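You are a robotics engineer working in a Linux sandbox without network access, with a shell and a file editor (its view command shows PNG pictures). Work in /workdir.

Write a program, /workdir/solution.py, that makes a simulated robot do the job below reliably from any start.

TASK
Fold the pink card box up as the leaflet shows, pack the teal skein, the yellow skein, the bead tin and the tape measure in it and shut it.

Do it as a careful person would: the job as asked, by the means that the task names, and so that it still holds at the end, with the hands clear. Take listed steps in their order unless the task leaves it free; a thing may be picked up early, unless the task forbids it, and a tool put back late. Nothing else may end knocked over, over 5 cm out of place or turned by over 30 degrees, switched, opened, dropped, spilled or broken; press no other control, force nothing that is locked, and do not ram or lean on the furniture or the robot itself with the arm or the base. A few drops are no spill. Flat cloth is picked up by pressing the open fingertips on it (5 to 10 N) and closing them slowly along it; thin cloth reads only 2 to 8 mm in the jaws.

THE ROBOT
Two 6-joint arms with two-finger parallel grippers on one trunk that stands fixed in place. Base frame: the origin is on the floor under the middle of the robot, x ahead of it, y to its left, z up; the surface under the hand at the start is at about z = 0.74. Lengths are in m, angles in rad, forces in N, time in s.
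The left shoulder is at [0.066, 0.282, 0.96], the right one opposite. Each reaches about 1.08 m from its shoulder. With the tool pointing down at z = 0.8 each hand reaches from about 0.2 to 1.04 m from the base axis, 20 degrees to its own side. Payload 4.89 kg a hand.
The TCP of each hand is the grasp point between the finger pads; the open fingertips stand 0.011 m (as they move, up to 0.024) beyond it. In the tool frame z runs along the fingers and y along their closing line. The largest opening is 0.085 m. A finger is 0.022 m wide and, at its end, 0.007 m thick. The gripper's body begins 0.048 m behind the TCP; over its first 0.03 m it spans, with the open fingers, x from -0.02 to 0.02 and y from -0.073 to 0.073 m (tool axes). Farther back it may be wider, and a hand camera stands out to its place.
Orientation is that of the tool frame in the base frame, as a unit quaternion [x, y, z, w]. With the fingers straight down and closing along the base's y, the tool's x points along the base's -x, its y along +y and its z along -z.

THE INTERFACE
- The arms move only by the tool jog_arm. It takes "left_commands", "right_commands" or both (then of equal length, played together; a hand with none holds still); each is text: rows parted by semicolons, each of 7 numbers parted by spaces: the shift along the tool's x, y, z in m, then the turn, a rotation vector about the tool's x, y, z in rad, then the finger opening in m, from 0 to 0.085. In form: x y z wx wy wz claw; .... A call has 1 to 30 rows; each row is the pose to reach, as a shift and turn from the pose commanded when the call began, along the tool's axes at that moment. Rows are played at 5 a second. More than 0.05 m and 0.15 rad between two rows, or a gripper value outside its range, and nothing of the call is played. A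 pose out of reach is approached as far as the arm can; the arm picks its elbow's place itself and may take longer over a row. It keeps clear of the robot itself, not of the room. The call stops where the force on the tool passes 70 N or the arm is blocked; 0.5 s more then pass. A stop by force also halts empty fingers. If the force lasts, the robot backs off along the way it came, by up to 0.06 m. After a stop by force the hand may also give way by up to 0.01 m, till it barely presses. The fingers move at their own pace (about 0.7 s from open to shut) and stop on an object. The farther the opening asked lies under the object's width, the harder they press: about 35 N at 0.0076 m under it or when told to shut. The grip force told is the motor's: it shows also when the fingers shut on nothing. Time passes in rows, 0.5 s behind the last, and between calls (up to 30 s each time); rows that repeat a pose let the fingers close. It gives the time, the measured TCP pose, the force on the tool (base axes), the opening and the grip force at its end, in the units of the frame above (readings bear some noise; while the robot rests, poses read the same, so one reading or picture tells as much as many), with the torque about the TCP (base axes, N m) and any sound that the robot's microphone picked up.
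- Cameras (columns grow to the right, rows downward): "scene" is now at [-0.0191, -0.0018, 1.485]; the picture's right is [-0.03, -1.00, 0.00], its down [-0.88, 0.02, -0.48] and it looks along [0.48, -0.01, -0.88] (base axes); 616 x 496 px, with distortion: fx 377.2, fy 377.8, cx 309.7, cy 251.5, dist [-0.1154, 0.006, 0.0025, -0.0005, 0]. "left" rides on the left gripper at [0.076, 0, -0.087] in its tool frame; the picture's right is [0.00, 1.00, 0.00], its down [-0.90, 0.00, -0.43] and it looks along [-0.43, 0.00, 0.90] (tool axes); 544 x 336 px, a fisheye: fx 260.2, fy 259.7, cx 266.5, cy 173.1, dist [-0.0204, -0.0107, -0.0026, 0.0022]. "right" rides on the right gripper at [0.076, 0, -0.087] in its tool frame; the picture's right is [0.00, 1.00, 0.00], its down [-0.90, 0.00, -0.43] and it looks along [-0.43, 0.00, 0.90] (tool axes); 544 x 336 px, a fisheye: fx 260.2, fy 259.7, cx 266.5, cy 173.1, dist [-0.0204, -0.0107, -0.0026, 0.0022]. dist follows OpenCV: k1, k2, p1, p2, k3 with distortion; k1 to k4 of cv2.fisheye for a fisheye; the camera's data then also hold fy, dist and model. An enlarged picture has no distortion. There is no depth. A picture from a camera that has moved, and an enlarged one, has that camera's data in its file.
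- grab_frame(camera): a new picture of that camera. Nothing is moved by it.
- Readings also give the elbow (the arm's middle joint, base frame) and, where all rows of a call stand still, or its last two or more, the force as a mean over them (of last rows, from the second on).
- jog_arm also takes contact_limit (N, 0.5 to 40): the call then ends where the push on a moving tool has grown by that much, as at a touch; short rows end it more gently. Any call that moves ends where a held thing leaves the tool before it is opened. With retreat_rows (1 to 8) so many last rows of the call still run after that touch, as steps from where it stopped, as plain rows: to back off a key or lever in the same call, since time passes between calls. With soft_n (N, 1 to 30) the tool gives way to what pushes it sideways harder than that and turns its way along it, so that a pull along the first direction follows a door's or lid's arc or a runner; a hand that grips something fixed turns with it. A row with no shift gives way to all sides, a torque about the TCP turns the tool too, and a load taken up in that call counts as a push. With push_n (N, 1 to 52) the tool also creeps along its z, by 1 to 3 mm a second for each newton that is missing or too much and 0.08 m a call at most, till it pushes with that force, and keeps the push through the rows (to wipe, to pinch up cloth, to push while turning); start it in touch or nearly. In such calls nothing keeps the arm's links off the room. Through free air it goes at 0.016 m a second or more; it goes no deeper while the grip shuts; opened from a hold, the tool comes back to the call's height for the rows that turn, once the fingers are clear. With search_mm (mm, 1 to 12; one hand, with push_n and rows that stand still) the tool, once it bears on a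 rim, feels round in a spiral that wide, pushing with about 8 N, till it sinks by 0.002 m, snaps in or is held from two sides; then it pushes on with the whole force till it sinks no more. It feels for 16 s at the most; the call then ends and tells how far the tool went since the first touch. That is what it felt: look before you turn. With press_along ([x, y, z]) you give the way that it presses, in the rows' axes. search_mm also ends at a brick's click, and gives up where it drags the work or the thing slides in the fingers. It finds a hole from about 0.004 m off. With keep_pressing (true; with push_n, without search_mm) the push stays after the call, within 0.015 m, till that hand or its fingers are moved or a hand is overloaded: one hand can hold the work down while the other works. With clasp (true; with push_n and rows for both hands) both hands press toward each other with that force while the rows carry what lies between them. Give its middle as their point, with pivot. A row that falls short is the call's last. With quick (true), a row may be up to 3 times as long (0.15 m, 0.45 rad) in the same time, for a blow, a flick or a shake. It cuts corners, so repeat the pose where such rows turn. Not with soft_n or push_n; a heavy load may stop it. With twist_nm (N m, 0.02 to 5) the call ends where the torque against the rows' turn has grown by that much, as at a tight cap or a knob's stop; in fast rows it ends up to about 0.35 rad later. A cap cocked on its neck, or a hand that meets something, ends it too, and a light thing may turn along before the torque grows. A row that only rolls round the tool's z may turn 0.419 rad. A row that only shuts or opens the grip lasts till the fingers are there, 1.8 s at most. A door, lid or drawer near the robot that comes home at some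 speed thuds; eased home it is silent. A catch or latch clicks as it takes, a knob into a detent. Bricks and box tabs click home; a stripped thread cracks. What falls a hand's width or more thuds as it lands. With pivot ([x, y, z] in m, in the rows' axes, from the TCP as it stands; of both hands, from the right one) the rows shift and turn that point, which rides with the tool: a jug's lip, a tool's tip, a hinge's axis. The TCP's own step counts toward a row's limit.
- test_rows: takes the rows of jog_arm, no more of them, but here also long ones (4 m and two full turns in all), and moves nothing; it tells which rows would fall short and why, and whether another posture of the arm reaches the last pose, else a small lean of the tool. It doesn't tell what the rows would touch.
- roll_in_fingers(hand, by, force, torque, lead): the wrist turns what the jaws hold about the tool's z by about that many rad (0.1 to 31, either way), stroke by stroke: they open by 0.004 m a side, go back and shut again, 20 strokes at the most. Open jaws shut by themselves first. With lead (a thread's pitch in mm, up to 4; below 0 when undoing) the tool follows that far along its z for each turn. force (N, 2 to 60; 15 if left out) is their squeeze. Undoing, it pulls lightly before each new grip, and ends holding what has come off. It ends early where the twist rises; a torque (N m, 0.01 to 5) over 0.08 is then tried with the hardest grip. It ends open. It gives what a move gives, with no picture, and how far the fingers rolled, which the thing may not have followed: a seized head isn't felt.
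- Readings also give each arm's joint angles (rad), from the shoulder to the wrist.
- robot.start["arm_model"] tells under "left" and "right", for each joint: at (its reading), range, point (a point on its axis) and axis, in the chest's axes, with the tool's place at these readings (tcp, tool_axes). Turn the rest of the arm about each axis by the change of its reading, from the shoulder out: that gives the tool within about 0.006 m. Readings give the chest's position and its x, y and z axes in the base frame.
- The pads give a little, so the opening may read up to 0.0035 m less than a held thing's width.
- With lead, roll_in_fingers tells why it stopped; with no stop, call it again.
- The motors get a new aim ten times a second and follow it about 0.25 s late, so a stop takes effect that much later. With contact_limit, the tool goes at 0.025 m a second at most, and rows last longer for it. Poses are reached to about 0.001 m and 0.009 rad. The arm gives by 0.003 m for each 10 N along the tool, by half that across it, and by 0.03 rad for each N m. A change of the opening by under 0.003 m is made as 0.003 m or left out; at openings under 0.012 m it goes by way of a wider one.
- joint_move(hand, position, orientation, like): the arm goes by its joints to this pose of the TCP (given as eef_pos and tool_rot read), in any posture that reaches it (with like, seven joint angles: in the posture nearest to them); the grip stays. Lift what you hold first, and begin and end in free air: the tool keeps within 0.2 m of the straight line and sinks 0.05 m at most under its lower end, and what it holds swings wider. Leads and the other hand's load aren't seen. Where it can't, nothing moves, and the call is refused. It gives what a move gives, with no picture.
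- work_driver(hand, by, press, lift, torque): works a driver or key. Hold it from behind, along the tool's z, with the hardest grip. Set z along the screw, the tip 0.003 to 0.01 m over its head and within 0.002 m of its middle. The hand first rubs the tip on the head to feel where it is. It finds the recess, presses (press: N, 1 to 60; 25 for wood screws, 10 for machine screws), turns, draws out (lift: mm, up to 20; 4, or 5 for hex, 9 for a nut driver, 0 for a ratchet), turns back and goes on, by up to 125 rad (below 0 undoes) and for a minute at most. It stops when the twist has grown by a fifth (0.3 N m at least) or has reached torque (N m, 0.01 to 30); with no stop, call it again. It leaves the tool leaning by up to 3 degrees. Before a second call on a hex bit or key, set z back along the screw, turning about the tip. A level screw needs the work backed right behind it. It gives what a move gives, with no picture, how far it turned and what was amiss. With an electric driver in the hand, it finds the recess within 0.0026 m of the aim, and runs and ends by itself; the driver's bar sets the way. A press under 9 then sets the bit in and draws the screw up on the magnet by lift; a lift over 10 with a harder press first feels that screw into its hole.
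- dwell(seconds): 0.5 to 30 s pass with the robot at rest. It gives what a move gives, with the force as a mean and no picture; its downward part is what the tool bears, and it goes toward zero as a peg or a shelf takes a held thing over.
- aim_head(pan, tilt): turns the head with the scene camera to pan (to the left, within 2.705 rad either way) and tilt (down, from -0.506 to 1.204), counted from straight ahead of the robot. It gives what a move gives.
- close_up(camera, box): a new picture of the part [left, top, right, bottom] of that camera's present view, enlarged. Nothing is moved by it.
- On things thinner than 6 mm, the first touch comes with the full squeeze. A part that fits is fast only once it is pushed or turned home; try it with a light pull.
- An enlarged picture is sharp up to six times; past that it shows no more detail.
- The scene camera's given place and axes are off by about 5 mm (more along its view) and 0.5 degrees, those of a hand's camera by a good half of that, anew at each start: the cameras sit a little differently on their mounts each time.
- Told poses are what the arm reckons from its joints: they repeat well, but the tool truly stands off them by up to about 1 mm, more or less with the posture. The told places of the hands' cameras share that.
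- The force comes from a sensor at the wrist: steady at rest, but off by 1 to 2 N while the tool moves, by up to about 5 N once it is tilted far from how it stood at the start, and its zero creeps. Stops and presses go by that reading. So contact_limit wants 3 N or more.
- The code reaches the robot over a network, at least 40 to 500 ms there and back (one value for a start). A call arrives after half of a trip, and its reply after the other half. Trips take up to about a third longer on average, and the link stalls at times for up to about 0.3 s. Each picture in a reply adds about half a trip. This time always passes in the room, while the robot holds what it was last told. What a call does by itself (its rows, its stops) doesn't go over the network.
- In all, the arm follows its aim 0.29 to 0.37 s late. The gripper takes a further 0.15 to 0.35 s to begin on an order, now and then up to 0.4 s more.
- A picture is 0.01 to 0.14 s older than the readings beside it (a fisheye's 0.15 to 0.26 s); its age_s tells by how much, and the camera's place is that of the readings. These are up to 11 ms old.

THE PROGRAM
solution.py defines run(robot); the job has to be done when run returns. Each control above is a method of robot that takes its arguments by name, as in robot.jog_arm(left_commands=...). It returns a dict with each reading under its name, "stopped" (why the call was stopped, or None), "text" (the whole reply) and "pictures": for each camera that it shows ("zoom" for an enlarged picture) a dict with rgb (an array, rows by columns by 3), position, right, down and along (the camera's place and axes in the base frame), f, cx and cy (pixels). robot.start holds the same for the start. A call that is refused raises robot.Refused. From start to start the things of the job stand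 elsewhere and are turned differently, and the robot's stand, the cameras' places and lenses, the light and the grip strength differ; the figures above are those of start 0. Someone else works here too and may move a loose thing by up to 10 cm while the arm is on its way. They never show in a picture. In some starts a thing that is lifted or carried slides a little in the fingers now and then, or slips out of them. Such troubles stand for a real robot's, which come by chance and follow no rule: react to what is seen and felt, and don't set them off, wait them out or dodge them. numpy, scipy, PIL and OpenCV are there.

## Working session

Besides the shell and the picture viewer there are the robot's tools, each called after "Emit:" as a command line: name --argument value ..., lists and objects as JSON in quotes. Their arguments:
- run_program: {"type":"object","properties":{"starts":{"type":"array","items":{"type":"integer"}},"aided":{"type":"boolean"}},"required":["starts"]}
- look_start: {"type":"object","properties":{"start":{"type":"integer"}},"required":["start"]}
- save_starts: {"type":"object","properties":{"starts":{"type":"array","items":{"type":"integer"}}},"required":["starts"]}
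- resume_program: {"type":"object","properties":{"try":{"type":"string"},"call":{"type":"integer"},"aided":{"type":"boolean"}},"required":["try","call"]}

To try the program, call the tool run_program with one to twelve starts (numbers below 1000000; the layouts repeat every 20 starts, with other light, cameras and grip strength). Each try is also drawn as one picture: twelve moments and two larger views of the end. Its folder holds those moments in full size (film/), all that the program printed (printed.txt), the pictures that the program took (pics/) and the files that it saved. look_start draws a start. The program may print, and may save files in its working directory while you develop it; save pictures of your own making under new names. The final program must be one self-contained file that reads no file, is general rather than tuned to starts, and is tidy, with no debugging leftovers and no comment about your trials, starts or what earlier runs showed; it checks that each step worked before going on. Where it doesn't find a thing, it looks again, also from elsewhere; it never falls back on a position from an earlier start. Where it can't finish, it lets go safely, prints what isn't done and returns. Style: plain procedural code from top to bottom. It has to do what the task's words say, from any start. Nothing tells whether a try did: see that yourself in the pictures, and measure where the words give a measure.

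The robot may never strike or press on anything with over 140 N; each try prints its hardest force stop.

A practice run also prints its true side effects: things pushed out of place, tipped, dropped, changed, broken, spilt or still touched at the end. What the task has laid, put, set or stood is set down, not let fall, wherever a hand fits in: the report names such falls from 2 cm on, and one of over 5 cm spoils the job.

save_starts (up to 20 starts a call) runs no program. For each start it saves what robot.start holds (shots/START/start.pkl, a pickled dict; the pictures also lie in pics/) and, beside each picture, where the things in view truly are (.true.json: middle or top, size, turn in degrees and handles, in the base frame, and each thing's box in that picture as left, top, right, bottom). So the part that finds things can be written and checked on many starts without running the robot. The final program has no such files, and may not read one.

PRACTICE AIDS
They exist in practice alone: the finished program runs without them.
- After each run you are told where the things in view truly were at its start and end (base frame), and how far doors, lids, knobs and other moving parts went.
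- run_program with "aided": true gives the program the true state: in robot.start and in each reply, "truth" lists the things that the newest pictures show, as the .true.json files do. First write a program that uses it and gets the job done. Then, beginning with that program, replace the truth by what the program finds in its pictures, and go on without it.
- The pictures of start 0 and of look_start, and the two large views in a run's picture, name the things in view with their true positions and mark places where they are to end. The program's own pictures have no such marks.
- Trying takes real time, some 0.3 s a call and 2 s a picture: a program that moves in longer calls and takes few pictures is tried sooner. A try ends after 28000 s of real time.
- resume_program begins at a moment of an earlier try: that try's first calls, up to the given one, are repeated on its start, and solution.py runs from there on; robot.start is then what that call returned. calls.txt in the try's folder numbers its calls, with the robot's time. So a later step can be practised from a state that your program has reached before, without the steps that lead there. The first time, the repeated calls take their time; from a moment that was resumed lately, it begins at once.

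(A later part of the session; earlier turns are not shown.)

View /workdir/runs/002_start0/leaf.png

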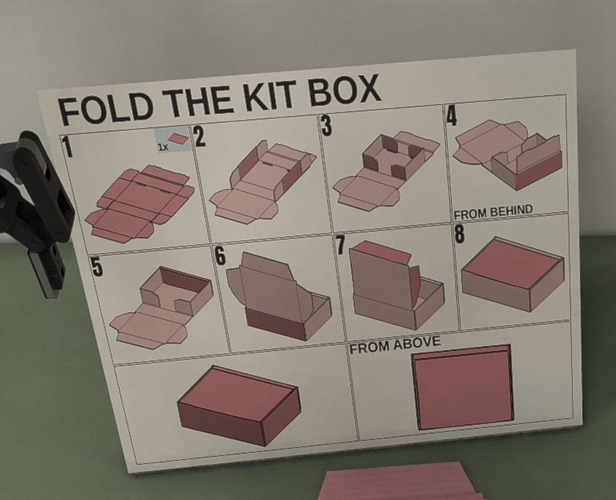

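View /workdir/runs/002_start0/leaf_a.png

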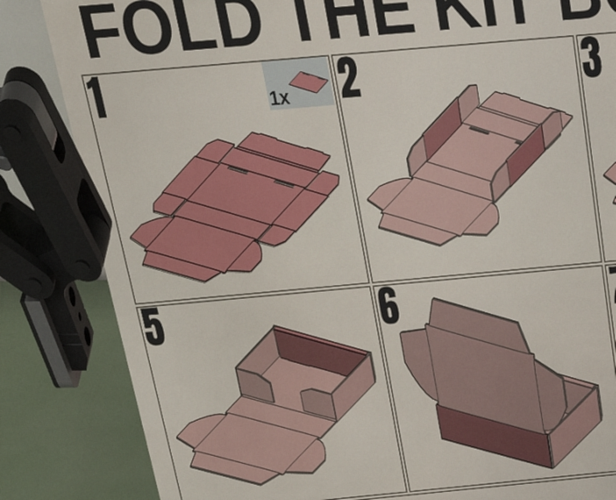

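View /workdir/runs/002_start0/leaf_b.png

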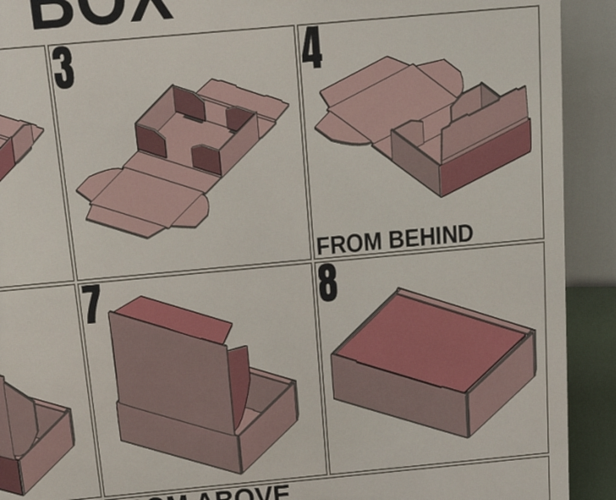

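View /workdir/runs/002_start0/leaf_c.png

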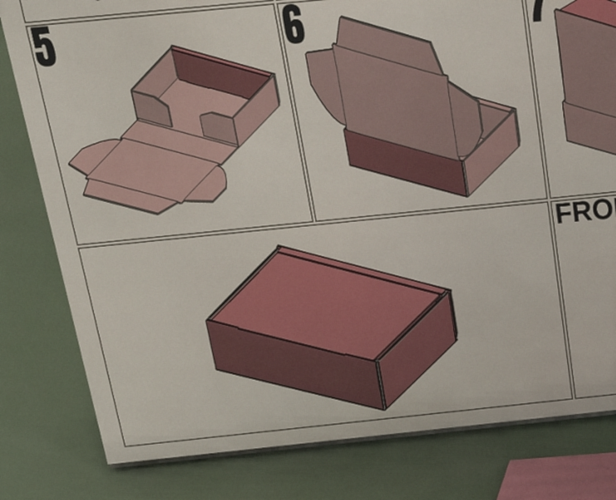

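View /workdir/runs/002_start0/leaf_d.png

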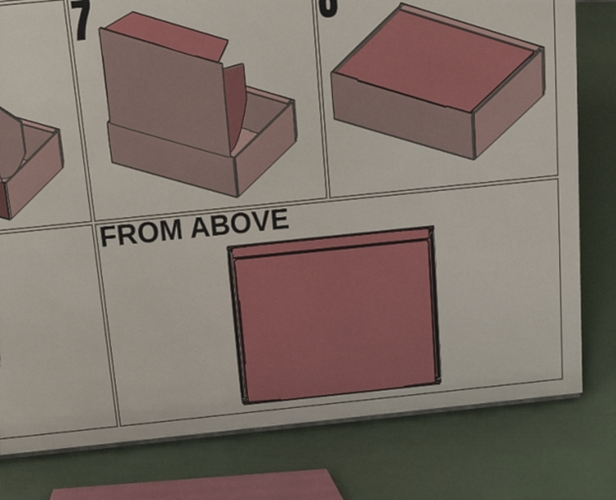

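View /workdir/runs/002_start0/box.png

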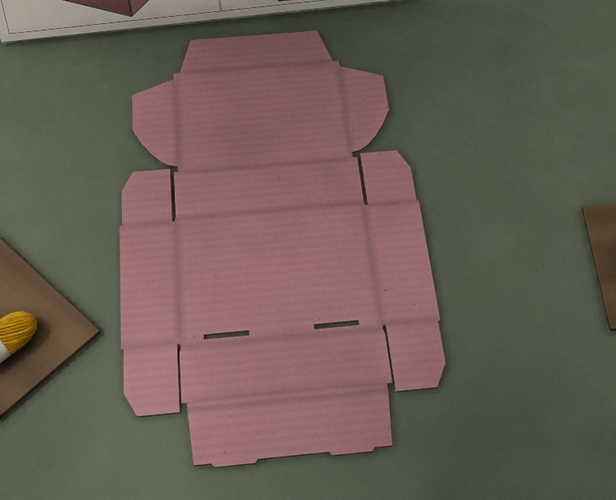

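View /workdir/runs/002_start0/box_a.png

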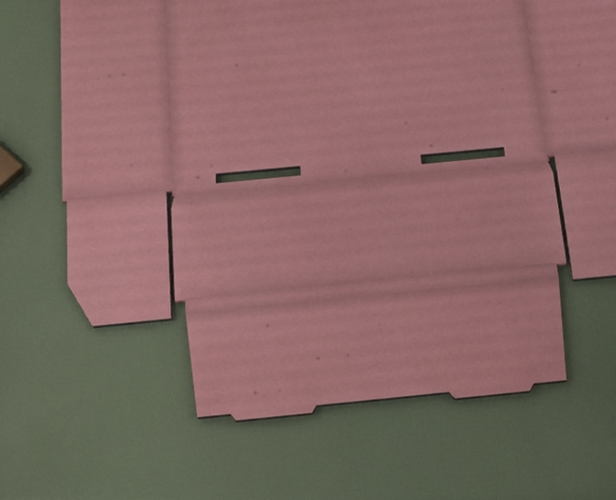

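View /workdir/runs/002_start0/box_b.png

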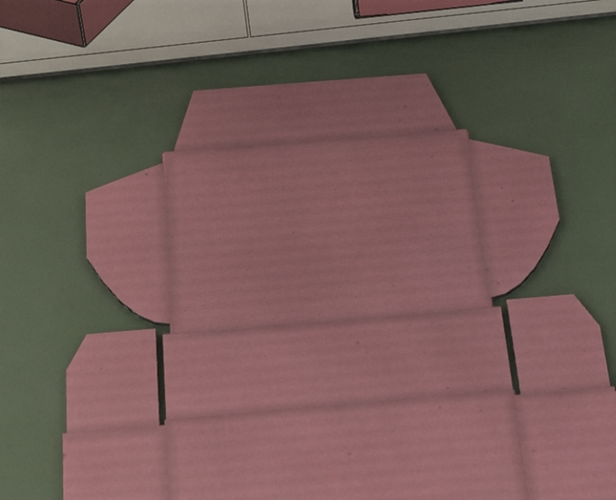

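View /workdir/runs/002_start0/film.png

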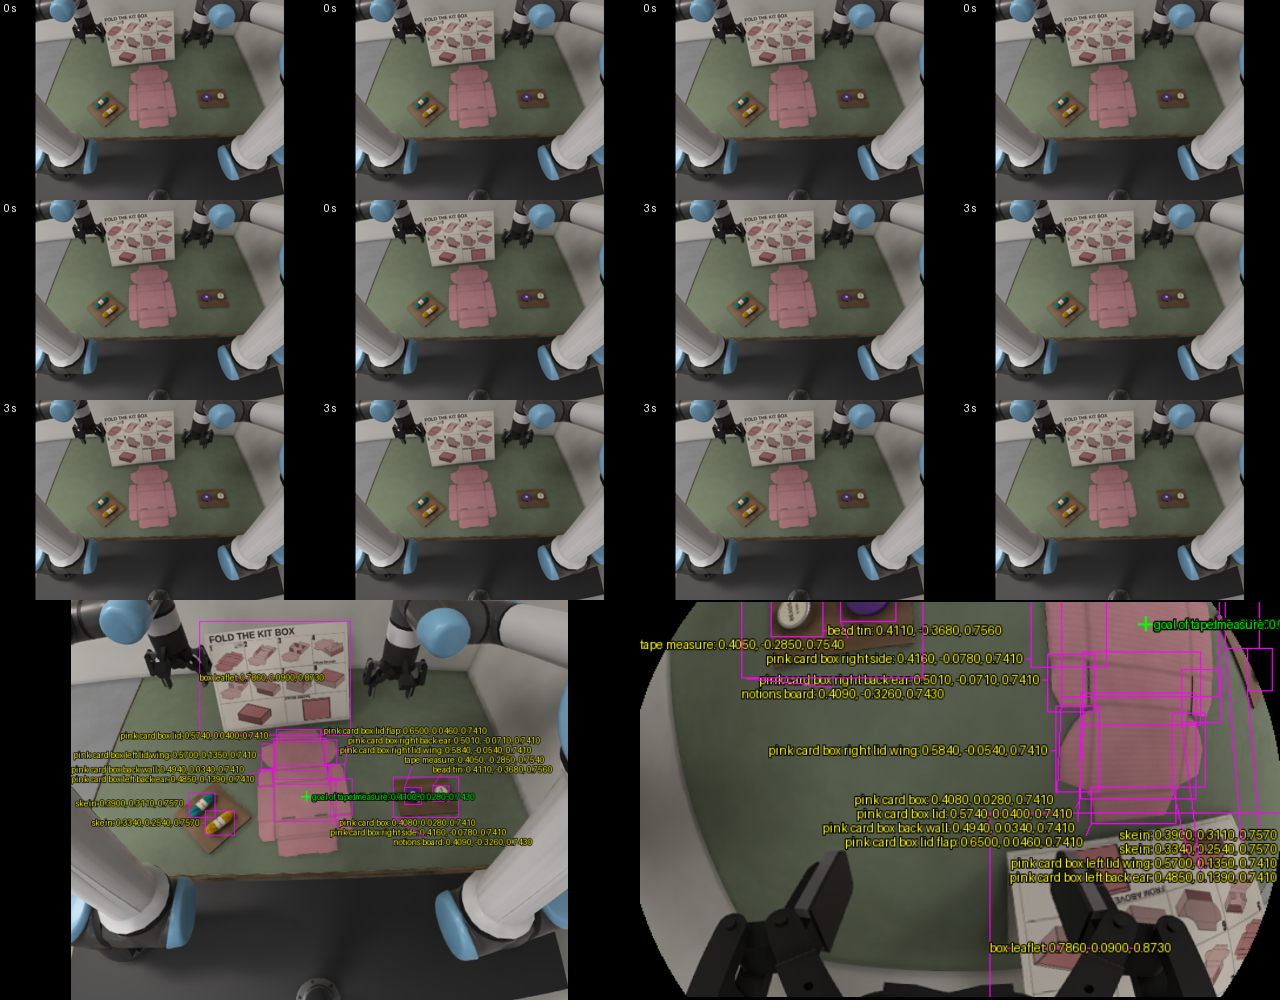

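```bash
cd /workdir; mkdir -p dev; cat > dev/mont.py <<'EOF'
import pickle, numpy as np, json
from PIL import Image
ims=[]
for s in range(20):
    d=pickle.load(open(f'shots/{s}/start.pkl','rb'))
    ims.append(d['pictures']['scene']['rgb'])
    t={}
    for c in ('scene','left','right'):
        for th in json.load(open(f'shots/{s}/pics/000_{c}.true.json'))['things']:
            t[th['name']+str(th.get('centre') if th['name']=='skein' else '')]=th
    print(s, d['left_eef_pos'], d['right_eef_pos'], d['head pan, tilt'], d['chest position'], ims[-1].shape)
    for k,th in t.items():
        if 'size' in th and 'centre' in th: print('    ',th['name'],th['centre'],th['size'],th['yaw'])
for j in range(2):
    rows=[np.hstack([np.array(Image.fromarray(i).resize((462,372))) for i in ims[j*10+r*4:min(j*10+r*4+4,j*10+10)]]+[np.zeros((372,462,3),np.uint8)]*(2 if r==2 else 0)) for r in range(3)]
    Image.fromarray(np.vstack(rows)).save(f'dev/m{j}.png')
EOF
python3 dev/mont.py
```

```text
0 [0.6002, 0.308, 1.0064] [0.5711, -0.1984, 0.9803] [-0.028, 1.068] [-0.0001, -0.0, 0.96] (496, 616, 3)
     pink card box [0.408, 0.028, 0.741] [0.163, 0.123, 0.003] -86.0
     skein [0.39, 0.311, 0.757] [0.086, 0.03, 0.023] 140.0
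     skein [0.334, 0.254, 0.757] [0.086, 0.03, 0.023] 131.0
     bead tin [0.411, -0.368, 0.756] [0.042, 0.042, 0.02] -170.0
     tape measure [0.405, -0.285, 0.754] [0.053, 0.047, 0.017] -148.0
     notions board [0.409, -0.326, 0.743] [0.12, 0.17, 0.006] -178.0
     box leaflet [0.786, 0.09, 0.873] [0.42, 0.193, 0.265] -83.0
1 [0.5658, 0.3642, 1.0071] [0.6087, -0.185, 1.0324] [0.159, 1.086] [-0.0002, 0.0, 0.9601] (496, 616, 3)
     pink card box [0.369, 0.051, 0.741] [0.163, 0.123, 0.003] -70.0
     skein [0.352, 0.456, 0.757] [0.086, 0.03, 0.023] -167.0
     skein [0.363, 0.377, 0.757] [0.086, 0.03, 0.023] -176.0
     bead tin [0.383, -0.306, 0.756] [0.042, 0.042, 0.02] -147.0
     tape measure [0.346, -0.232, 0.754] [0.053, 0.047, 0.017] -125.0
     box leaflet [0.826, -0.038, 0.873] [0.42, 0.193, 0.265] -79.0
     skein board [0.358, 0.416, 0.743] [0.15, 0.17, 0.006] -172.0
     notions board [0.365, -0.268, 0.743] [0.12, 0.17, 0.006] -155.0
2 [0.5945, 0.1719, 1.0089] [0.5492, -0.2255, 1.0748] [-0.014, 0.824] [-0.0001, 0.0, 0.96] (496, 616, 3)
     pink card box [0.706, -0.011, 0.741] [0.163, 0.123, 0.003] -79.0
     skein [0.733, 0.285, 0.757] [0.086, 0.03, 0.023] 102.0
     skein [0.654, 0.275, 0.757] [0.086, 0.03, 0.023] 93.0
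     bead tin [0.735, -0.301, 0.756] [0.042, 0.042, 0.02] -68.0
     tape measure [0.655, -0.323, 0.754] [0.053, 0.047, 0.017] -46.0
     skein board [0.694, 0.28, 0.743] [0.15, 0.17, 0.006] 97.0
     notions board [0.694, -0.311, 0.743] [0.12, 0.17, 0.006] -76.0
3 [0.5191, 0.2113, 1.0369] [0.7141, -0.2754, 0.9856] [0.003, 1.063] [-0.0, -0.0001, 0.9599] (496, 616, 3)
     pink card box [0.356, -0.029, 0.741] [0.163, 0.123, 0.003] -104.0
     skein [0.362, 0.21, 0.757] [0.086, 0.03, 0.023] 55.0
     skein [0.3, 0.261, 0.757] [0.086, 0.03, 0.023] 46.0
     bead tin [0.412, -0.267, 0.756] [0.042, 0.042, 0.02] 92.0
     tape measure [0.494, -0.272, 0.754] [0.053, 0.047, 0.017] 114.0
     skein board [0.331, 0.236, 0.743] [0.15, 0.17, 0.006] 50.0
     notions board [0.453, -0.271, 0.743] [0.12, 0.17, 0.006] 84.0
     box leaflet [0.805, 0.038, 0.873] [0.42, 0.193, 0.265] -80.0
4 [0.5538, 0.0894, 1.0523] [0.5743, -0.4466, 0.9912] [-0.23, 0.97] [0.0, 0.0002, 0.9598] (496, 616, 3)
     pink card box [0.493, -0.094, 0.741] [0.163, 0.123, 0.003] -114.0
     skein [0.608, 0.145, 0.757] [0.086, 0.03, 0.023] 56.0
     skein [0.546, 0.196, 0.757] [0.086, 0.03, 0.023] 47.0
     bead tin [0.47, -0.449, 0.756] [0.042, 0.042, 0.02] 158.0
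     tape measure [0.51, -0.377, 0.754] [0.053, 0.047, 0.017] 180.0
     notions board [0.492, -0.413, 0.743] [0.12, 0.17, 0.006] 150.0
     skein board [0.577, 0.17, 0.743] [0.15, 0.17, 0.006] 51.0
5 [0.6791, 0.3971, 1.0025] [0.5415, -0.1438, 1.0048] [0.007, 0.981] [0.0, -0.0001, 0.9601] (496, 616, 3)
     pink card box [0.438, 0.074, 0.741] [0.163, 0.123, 0.003] 114.0
     skein [0.569, 0.364, 0.757] [0.086, 0.03, 0.023] -165.0
     skein [0.584, 0.285, 0.757] [0.086, 0.03, 0.023] -174.0
     bead tin [0.425, -0.298, 0.756] [0.042, 0.042, 0.02] 159.0
     tape measure [0.463, -0.225, 0.754] [0.053, 0.047, 0.017] -179.0
     skein board [0.576, 0.324, 0.743] [0.15, 0.17, 0.006] -170.0
     notions board [0.446, -0.262, 0.743] [0.12, 0.17, 0.006] 151.0
     box leaflet [0.885, 0.176, 0.873] [0.42, 0.193, 0.265] -95.0
6 [0.5613, 0.3668, 1.0393] [0.5938, -0.1841, 1.0579] [0.136, 0.932] [-0.0001, 0.0001, 0.9599] (496, 616, 3)
     pink card box [0.526, 0.064, 0.741] [0.163, 0.123, 0.003] -97.0
     skein [0.577, 0.389, 0.757] [0.086, 0.03, 0.023] -176.0
     skein [0.576, 0.309, 0.757] [0.086, 0.03, 0.023] 175.0
     bead tin [0.589, -0.173, 0.756] [0.042, 0.042, 0.02] -42.0
     tape measure [0.527, -0.229, 0.754] [0.053, 0.047, 0.017] -20.0
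     skein board [0.577, 0.349, 0.743] [0.15, 0.17, 0.006] 179.0
     notions board [0.557, -0.201, 0.743] [0.12, 0.17, 0.006] -50.0
7 [0.6445, 0.3457, 1.0022] [0.5369, -0.1596, 1.0063] [0.112, 0.92] [0.0, -0.0002, 0.96] (496, 616, 3)
     pink card box [0.604, 0.063, 0.741] [0.163, 0.123, 0.003] -132.0
     skein [0.507, 0.352, 0.757] [0.086, 0.03, 0.023] 133.0
     skein [0.444, 0.302, 0.757] [0.086, 0.03, 0.023] 124.0
     bead tin [0.541, -0.301, 0.756] [0.042, 0.042, 0.02] 130.0
     tape measure [0.61, -0.256, 0.754] [0.053, 0.047, 0.017] 152.0
     notions board [0.576, -0.279, 0.743] [0.12, 0.17, 0.006] 122.0
     skein board [0.476, 0.327, 0.743] [0.15, 0.17, 0.006] 128.0
8 [0.7015, 0.2617, 1.021] [0.551, -0.3038, 1.0049] [-0.026, 0.993] [-0.0002, -0.0001, 0.9599] (496, 616, 3)
     pink card box [0.573, -0.075, 0.741] [0.163, 0.123, 0.003] 73.0
     skein [0.529, 0.285, 0.757] [0.086, 0.03, 0.023] -118.0
     skein [0.596, 0.241, 0.757] [0.086, 0.03, 0.023] -127.0
     bead tin [0.39, -0.357, 0.756] [0.042, 0.042, 0.02] 118.0
     tape measure [0.467, -0.328, 0.754] [0.053, 0.047, 0.017] 140.0
     notions board [0.429, -0.343, 0.743] [0.12, 0.17, 0.006] 110.0
     skein board [0.563, 0.263, 0.743] [0.15, 0.17, 0.006] -123.0
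9 [0.6087, 0.3668, 1.0785] [0.5457, -0.1273, 1.0633] [0.084, 1.044] [-0.0002, -0.0001, 0.9598] (496, 616, 3)
     pink card box [0.433, 0.076, 0.741] [0.163, 0.123, 0.003] -101.0
     skein [0.379, 0.289, 0.757] [0.086, 0.03, 0.023] 31.0
     skein [0.344, 0.361, 0.757] [0.086, 0.03, 0.023] 22.0
     bead tin [0.428, -0.171, 0.756] [0.042, 0.042, 0.02] -58.0
     tape measure [0.353, -0.207, 0.754] [0.053, 0.047, 0.017] -36.0
     notions board [0.389, -0.188, 0.743] [0.12, 0.17, 0.006] -66.0
10 [0.5632, 0.2911, 0.9822] [0.6807, -0.3762, 1.0274] [-0.026, 0.815] [0.0, 0.0001, 0.96] (496, 616, 3)
     pink card box [0.696, 0.009, 0.741] [0.163, 0.123, 0.003] -83.0
     skein [0.803, 0.32, 0.757] [0.086, 0.03, 0.023] 126.0
     skein [0.734, 0.278, 0.757] [0.086, 0.03, 0.023] 117.0
     bead tin [0.621, -0.368, 0.756] [0.042, 0.042, 0.02] 146.0
     tape measure [0.675, -0.305, 0.754] [0.053, 0.047, 0.017] 168.0
     notions board [0.65, -0.337, 0.743] [0.12, 0.17, 0.006] 138.0
     skein board [0.769, 0.299, 0.743] [0.15, 0.17, 0.006] 121.0
11 [0.5471, 0.1218, 1.0568] [0.504, -0.3306, 1.0823] [-0.134, 0.904] [-0.0, -0.0, 0.96] (496, 616, 3)
     pink card box [0.572, -0.121, 0.741] [0.163, 0.123, 0.003] -113.0
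     skein [0.598, 0.177, 0.757] [0.086, 0.03, 0.023] 78.0
     skein [0.522, 0.2, 0.757] [0.086, 0.03, 0.023] 69.0
     bead tin [0.548, -0.431, 0.756] [0.042, 0.042, 0.02] 103.0
     tape measure [0.63, -0.421, 0.754] [0.053, 0.047, 0.017] 125.0
     skein board [0.56, 0.189, 0.743] [0.15, 0.17, 0.006] 73.0
     notions board [0.59, -0.427, 0.743] [0.12, 0.17, 0.006] 95.0
12 [0.595, 0.4415, 1.0131] [0.5504, -0.1055, 1.0531] [0.178, 1.038] [-0.0, 0.0001, 0.96] (496, 616, 3)
     pink card box [0.355, 0.087, 0.741] [0.163, 0.123, 0.003] -74.0
     skein [0.462, 0.352, 0.757] [0.086, 0.03, 0.023] 88.0
     skein [0.383, 0.362, 0.757] [0.086, 0.03, 0.023] 79.0
     bead tin [0.524, -0.2, 0.756] [0.042, 0.042, 0.02] -75.0
     tape measure [0.442, -0.213, 0.754] [0.053, 0.047, 0.017] -53.0
     skein board [0.423, 0.357, 0.743] [0.15, 0.17, 0.006] 83.0
     notions board [0.482, -0.205, 0.743] [0.12, 0.17, 0.006] -83.0
13 [0.5546, 0.0782, 1.0578] [0.5228, -0.3302, 1.0803] [-0.185, 1.004] [0.0001, 0.0001, 0.9599] (496, 616, 3)
     pink card box [0.472, -0.077, 0.741] [0.163, 0.123, 0.003] -76.0
     skein [0.485, 0.245, 0.757] [0.086, 0.03, 0.023] -173.0
     skein [0.488, 0.165, 0.757] [0.086, 0.03, 0.023] 178.0
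     bead tin [0.431, -0.34, 0.756] [0.042, 0.042, 0.02] -41.0
     tape measure [0.371, -0.396, 0.754] [0.053, 0.047, 0.017] -19.0
     skein board [0.486, 0.205, 0.743] [0.15, 0.17, 0.006] -178.0
     notions board [0.4, -0.368, 0.743] [0.12, 0.17, 0.006] -49.0
14 [0.6669, 0.4046, 1.0169] [0.6378, -0.1703, 1.0418] [0.093, 0.977] [-0.0001, 0.0, 0.9598] (496, 616, 3)
     pink card box [0.527, 0.11, 0.741] [0.163, 0.123, 0.003] 128.0
     skein [0.386, 0.384, 0.757] [0.086, 0.03, 0.023] -110.0
     skein [0.458, 0.35, 0.757] [0.086, 0.03, 0.023] -119.0
     bead tin [0.421, -0.273, 0.756] [0.042, 0.042, 0.02] 105.0
     tape measure [0.503, -0.261, 0.754] [0.053, 0.047, 0.017] 127.0
     notions board [0.463, -0.268, 0.743] [0.12, 0.17, 0.006] 97.0
     skein board [0.422, 0.367, 0.743] [0.15, 0.17, 0.006] -115.0
     box leaflet [0.867, 0.066, 0.873] [0.42, 0.193, 0.265] -94.0
15 [0.508, 0.2373, 1.0184] [0.6663, -0.3185, 0.9946] [0.047, 0.822] [-0.0, 0.0001, 0.96] (496, 616, 3)
     pink card box [0.748, 0.062, 0.741] [0.163, 0.123, 0.003] -59.0
     skein [0.58, 0.311, 0.757] [0.086, 0.03, 0.023] -102.0
     skein [0.656, 0.288, 0.757] [0.086, 0.03, 0.023] -111.0
     bead tin [0.738, -0.287, 0.756] [0.042, 0.042, 0.02] -100.0
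     tape measure [0.659, -0.264, 0.754] [0.053, 0.047, 0.017] -78.0
     notions board [0.698, -0.274, 0.743] [0.12, 0.17, 0.006] -108.0
     skein board [0.618, 0.3, 0.743] [0.15, 0.17, 0.006] -107.0
16 [0.5456, 0.1304, 1.0787] [0.5969, -0.3912, 0.9792] [-0.086, 1.009] [-0.0, -0.0001, 0.96] (496, 616, 3)
     pink card box [0.465, -0.08, 0.741] [0.163, 0.123, 0.003] -20.0
     skein [0.416, 0.299, 0.757] [0.086, 0.03, 0.023] 171.0
     skein [0.397, 0.221, 0.757] [0.086, 0.03, 0.023] 162.0
     bead tin [0.481, -0.402, 0.756] [0.042, 0.042, 0.02] -61.0
     tape measure [0.405, -0.433, 0.754] [0.053, 0.047, 0.017] -39.0
     notions board [0.442, -0.417, 0.743] [0.12, 0.17, 0.006] -69.0
     box leaflet [0.802, -0.153, 0.873] [0.42, 0.193, 0.265] -87.0
17 [0.6983, 0.2382, 1.0129] [0.5925, -0.2628, 1.0479] [-0.056, 1.058] [-0.0, 0.0, 0.96] (496, 616, 3)
     pink card box [0.363, -0.061, 0.741] [0.163, 0.123, 0.003] -125.0
     skein [0.444, 0.257, 0.757] [0.086, 0.03, 0.023] 63.0
     skein [0.377, 0.299, 0.757] [0.086, 0.03, 0.023] 54.0
     bead tin [0.474, -0.345, 0.756] [0.042, 0.042, 0.02] -103.0
     tape measure [0.395, -0.318, 0.754] [0.053, 0.047, 0.017] -81.0
     box leaflet [0.791, -0.082, 0.873] [0.42, 0.193, 0.265] -89.0
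     notions board [0.434, -0.33, 0.743] [0.12, 0.17, 0.006] -111.0
     skein board [0.411, 0.278, 0.743] [0.15, 0.17, 0.006] 58.0
18 [0.5641, 0.4326, 0.9814] [0.6356, -0.1278, 1.0554] [0.147, 0.99] [0.0001, 0.0, 0.96] (496, 616, 3)
     pink card box [0.459, 0.089, 0.741] [0.163, 0.123, 0.003] -114.0
     skein [0.441, 0.375, 0.757] [0.086, 0.03, 0.023] -117.0
     skein [0.508, 0.333, 0.757] [0.086, 0.03, 0.023] -126.0
     bead tin [0.49, -0.224, 0.756] [0.042, 0.042, 0.02] -110.0
     tape measure [0.415, -0.187, 0.754] [0.053, 0.047, 0.017] -88.0
     skein board [0.474, 0.354, 0.743] [0.15, 0.17, 0.006] -122.0
     box leaflet [0.866, -0.003, 0.873] [0.42, 0.193, 0.265] -99.0
     notions board [0.453, -0.204, 0.743] [0.12, 0.17, 0.006] -118.0
19 [0.517, 0.2161, 1.0671] [0.6044, -0.2908, 0.982] [-0.141, 0.925] [0.0, 0.0001, 0.96] (496, 616, 3)
     pink card box [0.423, 0.029, 0.741] [0.163, 0.123, 0.003] -75.0
     skein [0.389, 0.285, 0.757] [0.086, 0.03, 0.023] 96.0
     skein [0.309, 0.284, 0.757] [0.086, 0.03, 0.023] 87.0
     bead tin [0.415, -0.236, 0.756] [0.042, 0.042, 0.02] 25.0
     tape measure [0.441, -0.315, 0.754] [0.053, 0.047, 0.017] 47.0
     notions board [0.427, -0.276, 0.743] [0.12, 0.17, 0.006] 17.0
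     skein board [0.349, 0.285, 0.743] [0.15, 0.17, 0.006] 91.0
```

View /workdir/dev/m0.png

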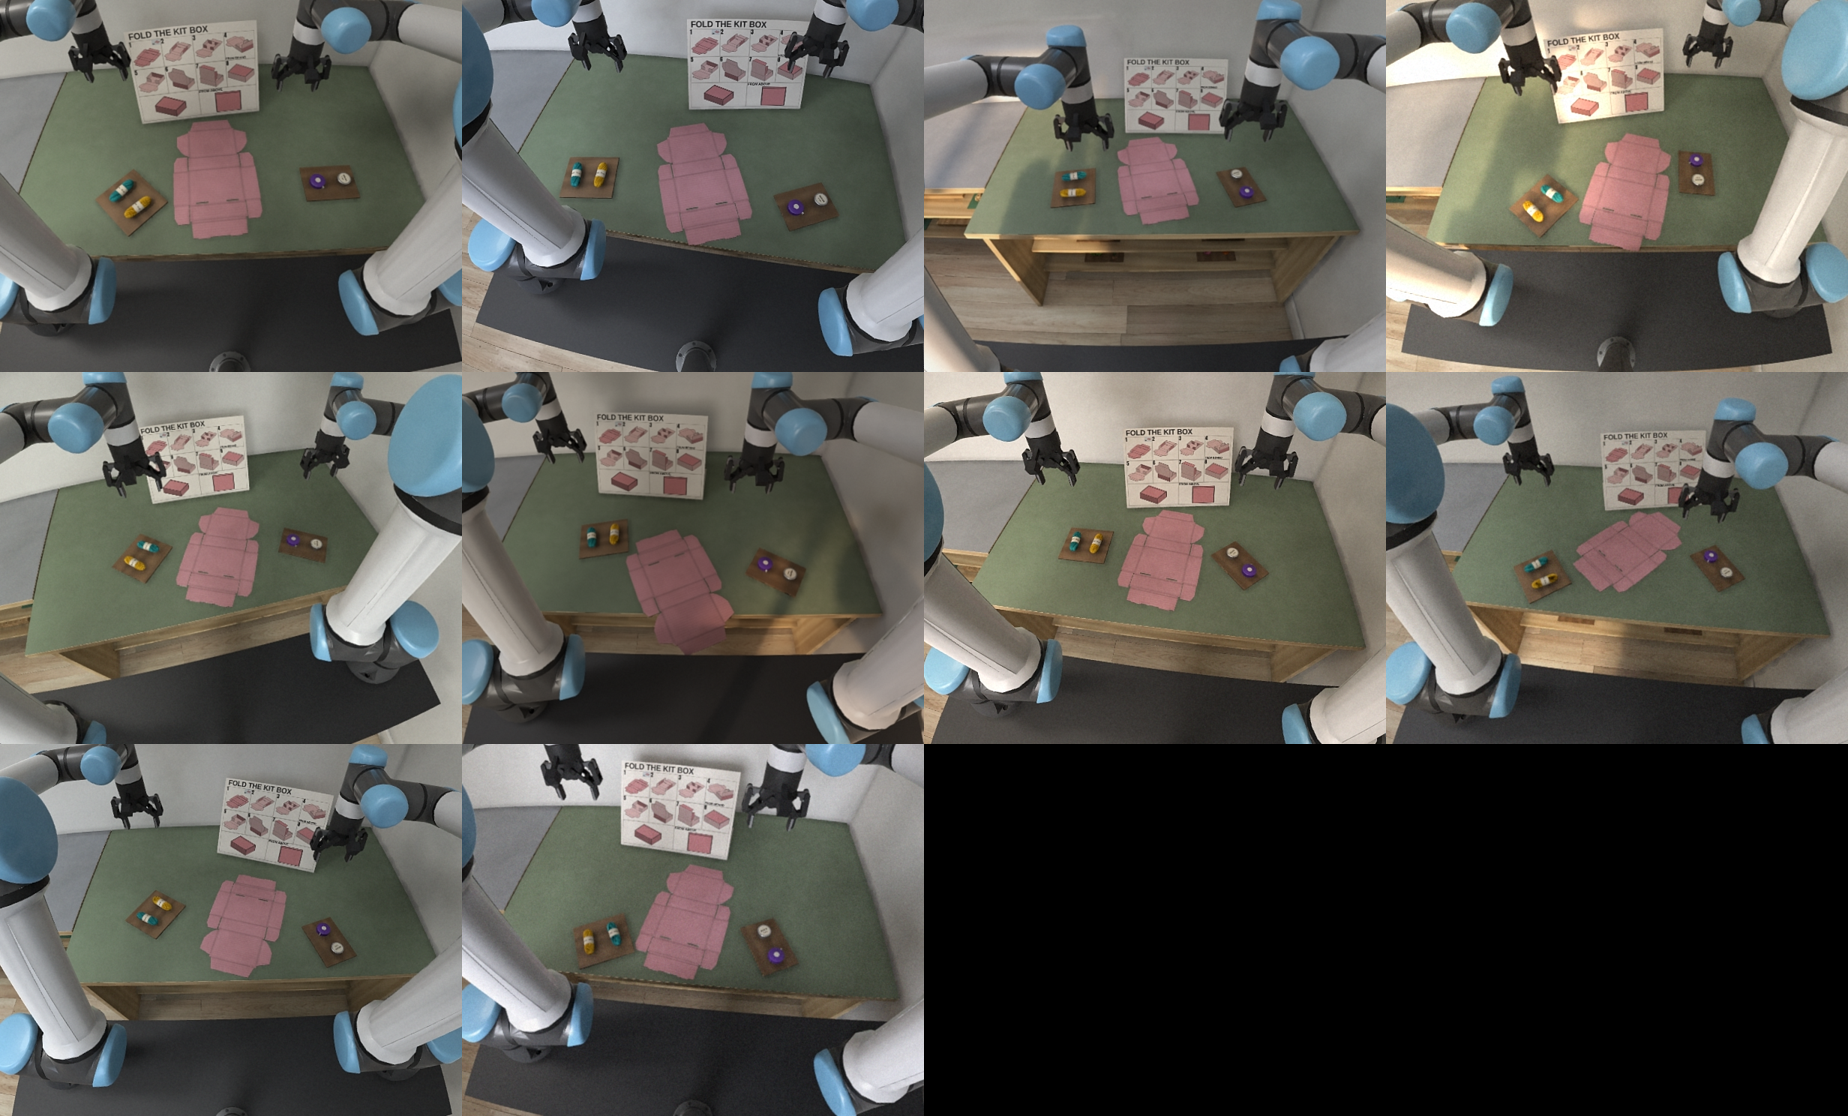

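View /workdir/dev/m1.png

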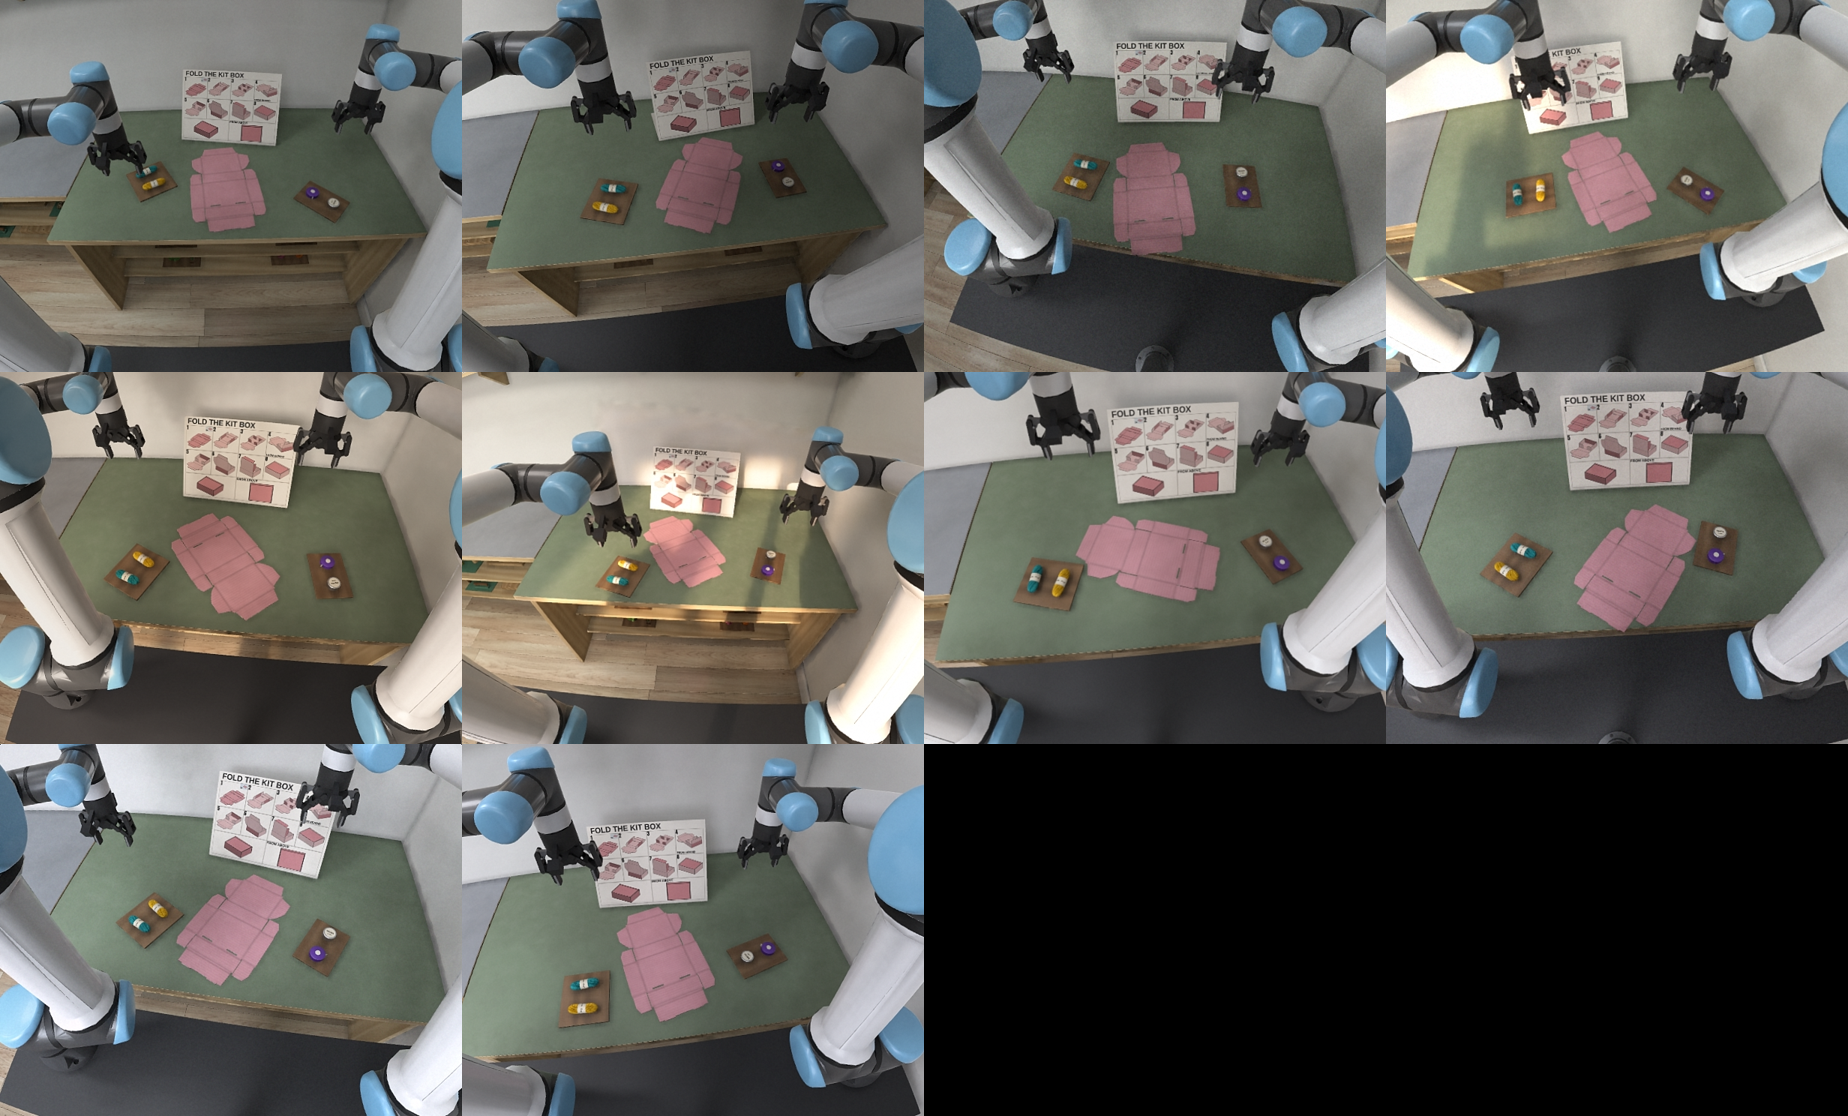

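```bash
cd /workdir; cat > dev/geo.py <<'EOF'
import pickle, numpy as np, json, collections
acc=collections.defaultdict(list)
for s in range(20):
    t={}
    for c in ('scene','left','right'):
        for th in json.load(open(f'shots/{s}/pics/000_{c}.true.json'))['things']:
            t[th['name']]=th
    b=t['pink card box']; c=np.array(b['centre'])
    f=np.array(t['pink card box lid flap']['centre'])-c if 'pink card box lid flap' in t else None
    if f is None: print(s,'no flap',list(t)); continue
    Y=np.array([f[0],f[1],0]);Y/=np.linalg.norm(Y);X=np.array([Y[1],-Y[0],0])
    R=np.array([X,Y,[0,0,1]])
    for k,th in t.items():
        if k.startswith('pink'):
            for key in('centre','pivot','top'):
                if key in th: acc[k,key].append(R@(np.array(th[key])-c))
            if 'handles' in th: acc[k,'handle'].append(R@(np.array(th['handles'][0])-c))
            if 'axis' in th: acc[k,'axis'].append(R@np.array(th['axis'])); acc[k,'so'].append(th['shut_open']+[0])
for k in sorted(acc): print(k,len(acc[k]),np.round(np.mean(acc[k],0)*1000,1),np.round(np.std(acc[k],0)*1000,1))
EOF
python3 dev/geo.py; cat runs/002_start0/calls.txt; cat runs/002_start0/pics/007_zoom.json; python3 -c "
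import numpy,scipy,cv2,PIL;print(numpy.__version__,scipy.__version__,cv2.__version__,PIL.__version__)"; which gcc cc g++ clang; python3 -c "import matplotlib"; python3 -c "import mujoco"; python3 -c "import numba"
```

```text
2 no flap ['pink card box', 'skein', 'pink card box inside', 'bead tin', 'tape measure', 'pink card box left front ear', 'pink card box left side', 'skein board', 'pink card box left back ear', 'pink card box front wall', 'pink card box wall top', 'pink card box inner wall', 'pink card box right front ear', 'pink card box back wall', 'notions board']
4 no flap ['pink card box', 'skein', 'pink card box inside', 'bead tin', 'tape measure', 'notions board', 'pink card box right lid wing', 'skein board', 'pink card box left side', 'pink card box left front ear', 'pink card box right back ear', 'pink card box left back ear', 'pink card box front wall', 'pink card box left lid wing', 'pink card box wall top']
5 no flap ['pink card box', 'skein', 'pink card box inside', 'bead tin', 'tape measure', 'skein board', 'pink card box left side', 'notions board', 'pink card box left front ear', 'pink card box left back ear', 'box leaflet', 'pink card box left lid wing', 'pink card box front wall', 'pink card box back wall', 'pink card box wall top']
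6 no flap ['pink card box', 'skein', 'pink card box inside', 'bead tin', 'tape measure', 'skein board', 'notions board', 'pink card box right back ear', 'pink card box right lid wing', 'pink card box right side', 'pink card box left side', 'pink card box left front ear', 'pink card box left back ear', 'pink card box right front ear', 'pink card box back wall']
7 no flap ['pink card box', 'skein', 'pink card box inside', 'bead tin', 'tape measure', 'pink card box right back ear', 'notions board', 'pink card box right lid wing', 'pink card box left front ear', 'pink card box right side', 'skein board', 'pink card box left side', 'pink card box back wall', 'pink card box right front ear', 'pink card box lid']
8 no flap ['pink card box', 'skein', 'pink card box inside', 'bead tin', 'tape measure', 'notions board', 'pink card box left side', 'pink card box left front ear', 'skein board', 'pink card box left back ear', 'pink card box front wall', 'pink card box wall top', 'pink card box inner wall', 'pink card box left lid wing', 'pink card box back wall']
10 no flap ['pink card box', 'skein', 'pink card box inside', 'bead tin', 'tape measure', 'notions board', 'pink card box left front ear', 'skein board', 'pink card box left side', 'pink card box left back ear', 'pink card box front wall', 'pink card box wall top', 'pink card box inner wall', 'pink card box right front ear', 'pink card box right side']
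11 no flap ['pink card box', 'skein', 'pink card box inside', 'bead tin', 'tape measure', 'skein board', 'pink card box left front ear', 'pink card box left side', 'pink card box right side', 'notions board', 'pink card box right back ear', 'pink card box right front ear', 'pink card box wall top', 'pink card box inner wall', 'pink card box front wall']
14 no flap ['pink card box', 'skein', 'pink card box inside', 'bead tin', 'tape measure', 'pink card box right front ear', 'pink card box inner wall', 'pink card box left back ear', 'pink card box wall top', 'notions board', 'pink card box left side', 'pink card box left lid wing', 'skein board', 'pink card box front wall', 'box leaflet']
15 no flap ['pink card box', 'skein', 'pink card box inside', 'bead tin', 'tape measure', 'notions board', 'skein board', 'pink card box left front ear', 'pink card box left side', 'pink card box right front ear', 'pink card box left back ear', 'pink card box wall top', 'pink card box inner wall', 'pink card box front wall', 'pink card box right side']
19 no flap ['pink card box', 'skein', 'pink card box inside', 'bead tin', 'tape measure', 'notions board', 'pink card box left lid wing', 'pink card box left back ear', 'pink card box right back ear', 'pink card box left side', 'pink card box right side', 'pink card box lid', 'pink card box right lid wing', 'pink card box back wall', 'skein board']
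('pink card box', 'centre') 9 [0. 0. 0.] [0. 0. 0.]
('pink card box back wall', 'axis') 6 [999.8   2.    0. ] [2.1 3.8 0. ]
('pink card box back wall', 'centre') 6 [ 0.2 85.7  0. ] [0.2 0.3 0. ]
('pink card box back wall', 'pivot') 6 [ 0.2 61.5  0. ] [0.4 0.4 0. ]
('pink card box back wall', 'so') 6 [90000.     0.     0.] [0. 0. 0.]
('pink card box inner wall', 'axis') 1 [-999.6    5.7    0. ] [0. 0. 0.]
('pink card box inner wall', 'centre') 1 [-1.000e-01 -1.401e+02  0.000e+00] [0. 0. 0.]
('pink card box inner wall', 'handle') 1 [   0.2 -155.9    0. ] [0. 0. 0.]
('pink card box inner wall', 'pivot') 1 [ 1.000e-01 -1.167e+02  0.000e+00] [0. 0. 0.]
('pink card box inner wall', 'so') 1 [90000.     0.     0.] [0. 0. 0.]
('pink card box inside', 'top') 9 [0.2 1.5 2. ] [0.4 0.4 0. ]
('pink card box left back ear', 'axis') 8 [999.9   2.1   0. ] [2.2 2.5 0. ]
('pink card box left back ear', 'centre') 8 [-105.3   84.9    0. ] [0.4 0.2 0. ]
('pink card box left back ear', 'handle') 8 [-95.7 105.5   0. ] [0.3 0.5 0. ]
('pink card box left back ear', 'pivot') 8 [-106.1   57.9    0. ] [0.3 0.3 0. ]
('pink card box left back ear', 'so') 8 [90000.     0.     0.] [0. 0. 0.]
('pink card box left front ear', 'axis') 3 [-9.997e+02  5.000e-01  0.000e+00] [1.5 1.4 0. ]
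('pink card box left front ear', 'centre') 3 [-105.6  -87.5    0. ] [0.5 0.3 0. ]
('pink card box left front ear', 'handle') 3 [ -95.7 -110.5    0. ] [0.5 0.2 0. ]
('pink card box left front ear', 'pivot') 3 [-105.8  -58.3    0. ] [0.3 0.2 0. ]
('pink card box left front ear', 'so') 3 [90000.     0.     0.] [0. 0. 0.]
('pink card box left lid wing', 'axis') 8 [  -1.7 1000.1    0. ] [3.4 2.1 0. ]
('pink card box left lid wing', 'centre') 8 [-94.4 168.9   0. ] [0.4 0.4 0. ]
('pink card box left lid wing', 'handle') 8 [-108.9  180.3    0. ] [0.4 0.4 0. ]
('pink card box left lid wing', 'pivot') 8 [-77.  166.3   0. ] [0.3 0.2 0. ]
('pink card box left lid wing', 'so') 8 [90000.     0.     0.] [0. 0. 0.]
('pink card box left side', 'axis') 3 [5.000e-01 9.997e+02 0.000e+00] [1.4 1.5 0. ]
('pink card box left side', 'centre') 3 [-1.056e+02 -1.000e-01  0.000e+00] [0.4 0.6 0. ]
('pink card box left side', 'pivot') 3 [-81.4  -0.1   0. ] [0.3 0.5 0. ]
('pink card box left side', 'so') 3 [90000.     0.     0.] [0. 0. 0.]
('pink card box lid', 'axis') 9 [999.9   1.3   0. ] [2.1 3.4 0. ]
('pink card box lid', 'centre') 9 [1.000e-01 1.662e+02 0.000e+00] [0.3 0.3 0. ]
('pink card box lid', 'pivot') 9 [  0.  109.3   0. ] [0.3 0.4 0. ]
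('pink card box lid', 'so') 9 [90000.     0.     0.] [0. 0. 0.]
('pink card box lid flap', 'axis') 9 [999.9   1.3   0. ] [2.1 3.4 0. ]
('pink card box lid flap', 'centre') 9 [ -0. 242.   0.] [0.  0.3 0. ]
('pink card box lid flap', 'handle') 9 [-1.000e-01  2.544e+02  0.000e+00] [0.5 0.3 0. ]
('pink card box lid flap', 'pivot') 9 [  0.  222.4   0. ] [0.5 0.3 0. ]
('pink card box lid flap', 'so') 9 [90000.     0.     0.] [0. 0. 0.]
('pink card box right back ear', 'axis') 6 [999.7   2.7   0. ] [2.4 2.5 0. ]
('pink card box right back ear', 'centre') 6 [105.3  85.    0. ] [0.4 0.3 0. ]
('pink card box right back ear', 'handle') 6 [101.3 105.7   0. ] [0.3 0.1 0. ]
('pink card box right back ear', 'pivot') 6 [106.4  57.9   0. ] [0.6 0.2 0. ]
('pink card box right back ear', 'so') 6 [90000.     0.     0.] [0. 0. 0.]
('pink card box right front ear', 'axis') 2 [-9.989e+02  7.000e-01  0.000e+00] [0.7 5.  0. ]
('pink card box right front ear', 'centre') 2 [105.7 -87.4   0. ] [0.2 0.4 0. ]
('pink card box right front ear', 'handle') 2 [ 101.6 -110.3    0. ] [0.2 0.  0. ]
('pink card box right front ear', 'pivot') 2 [106.4 -58.1   0. ] [0.  0.4 0. ]
('pink card box right front ear', 'so') 2 [90000.     0.     0.] [0. 0. 0.]
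('pink card box right lid wing', 'axis') 8 [   1.3 -999.7    0. ] [3.6 2.1 0. ]
('pink card box right lid wing', 'centre') 8 [ 94.7 169.    0. ] [0.4 0.4 0. ]
('pink card box right lid wing', 'handle') 8 [108.8 180.3   0. ] [0.3 0.4 0. ]
('pink card box right lid wing', 'pivot') 8 [ 77.1 166.5   0. ] [0.4 0.2 0. ]
('pink card box right lid wing', 'so') 8 [90000.     0.     0.] [0. 0. 0.]
('pink card box right side', 'axis') 5 [    3.  -1000.7     0. ] [1.6 2.5 0. ]
('pink card box right side', 'centre') 5 [ 1.06e+02 -1.00e-01  0.00e+00] [0.2 0.3 0. ]
('pink card box right side', 'pivot') 5 [81.7 -0.1  0. ] [0.4 0.2 0. ]
('pink card box right side', 'so') 5 [90000.     0.     0.] [0. 0. 0.]
('pink card box wall top', 'axis') 1 [-999.6    5.7    0. ] [0. 0. 0.]
('pink card box wall top', 'centre') 1 [   0.  -113.5    0. ] [0. 0. 0.]
('pink card box wall top', 'pivot') 1 [  -0.4 -109.4    0. ] [0. 0. 0.]
('pink card box wall top', 'so') 1 [90000.     0.     0.] [0. 0. 0.]
1 0.1 s close_up
2 0.4 s close_up
3 0.8 s close_up
4 1.1 s close_up
5 1.4 s close_up
6 1.7 s close_up
7 2.1 s close_up
8 2.5 s close_up
9 2.9 s close_up
10 3.3 s close_up
{"position": [-0.0191, -0.0018, 1.485], "right": [-0.0277, -0.9996, 0.0], "down": [-0.8762, 0.0243, -0.4813], "along": [0.4811, -0.0134, -0.8765], "f": 1919.1, "cx": 460.8, "cy": 78.4, "age_s": 0.034}2.3.5 1.16.1 4.12.0 12.3.0which: no gcc in (/usr/local/sbin:/usr/local/bin:/usr/sbin:/usr/bin:/sbin:/bin)
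which: no cc in (/usr/local/sbin:/usr/local/bin:/usr/sbin:/usr/bin:/sbin:/bin)
which: no g++ in (/usr/local/sbin:/usr/local/bin:/usr/sbin:/usr/bin:/sbin:/bin)
which: no clang in (/usr/local/sbin:/usr/local/bin:/usr/sbin:/usr/bin:/sbin:/bin)
Traceback (most recent call last):
  File "<string>", line 1, in <module>
    import matplotlib
ModuleNotFoundError: No module named 'matplotlib'
Traceback (most recent call last):
  File "<string>", line 1, in <module>
    import numba
ModuleNotFoundError: No module named 'numba'
```

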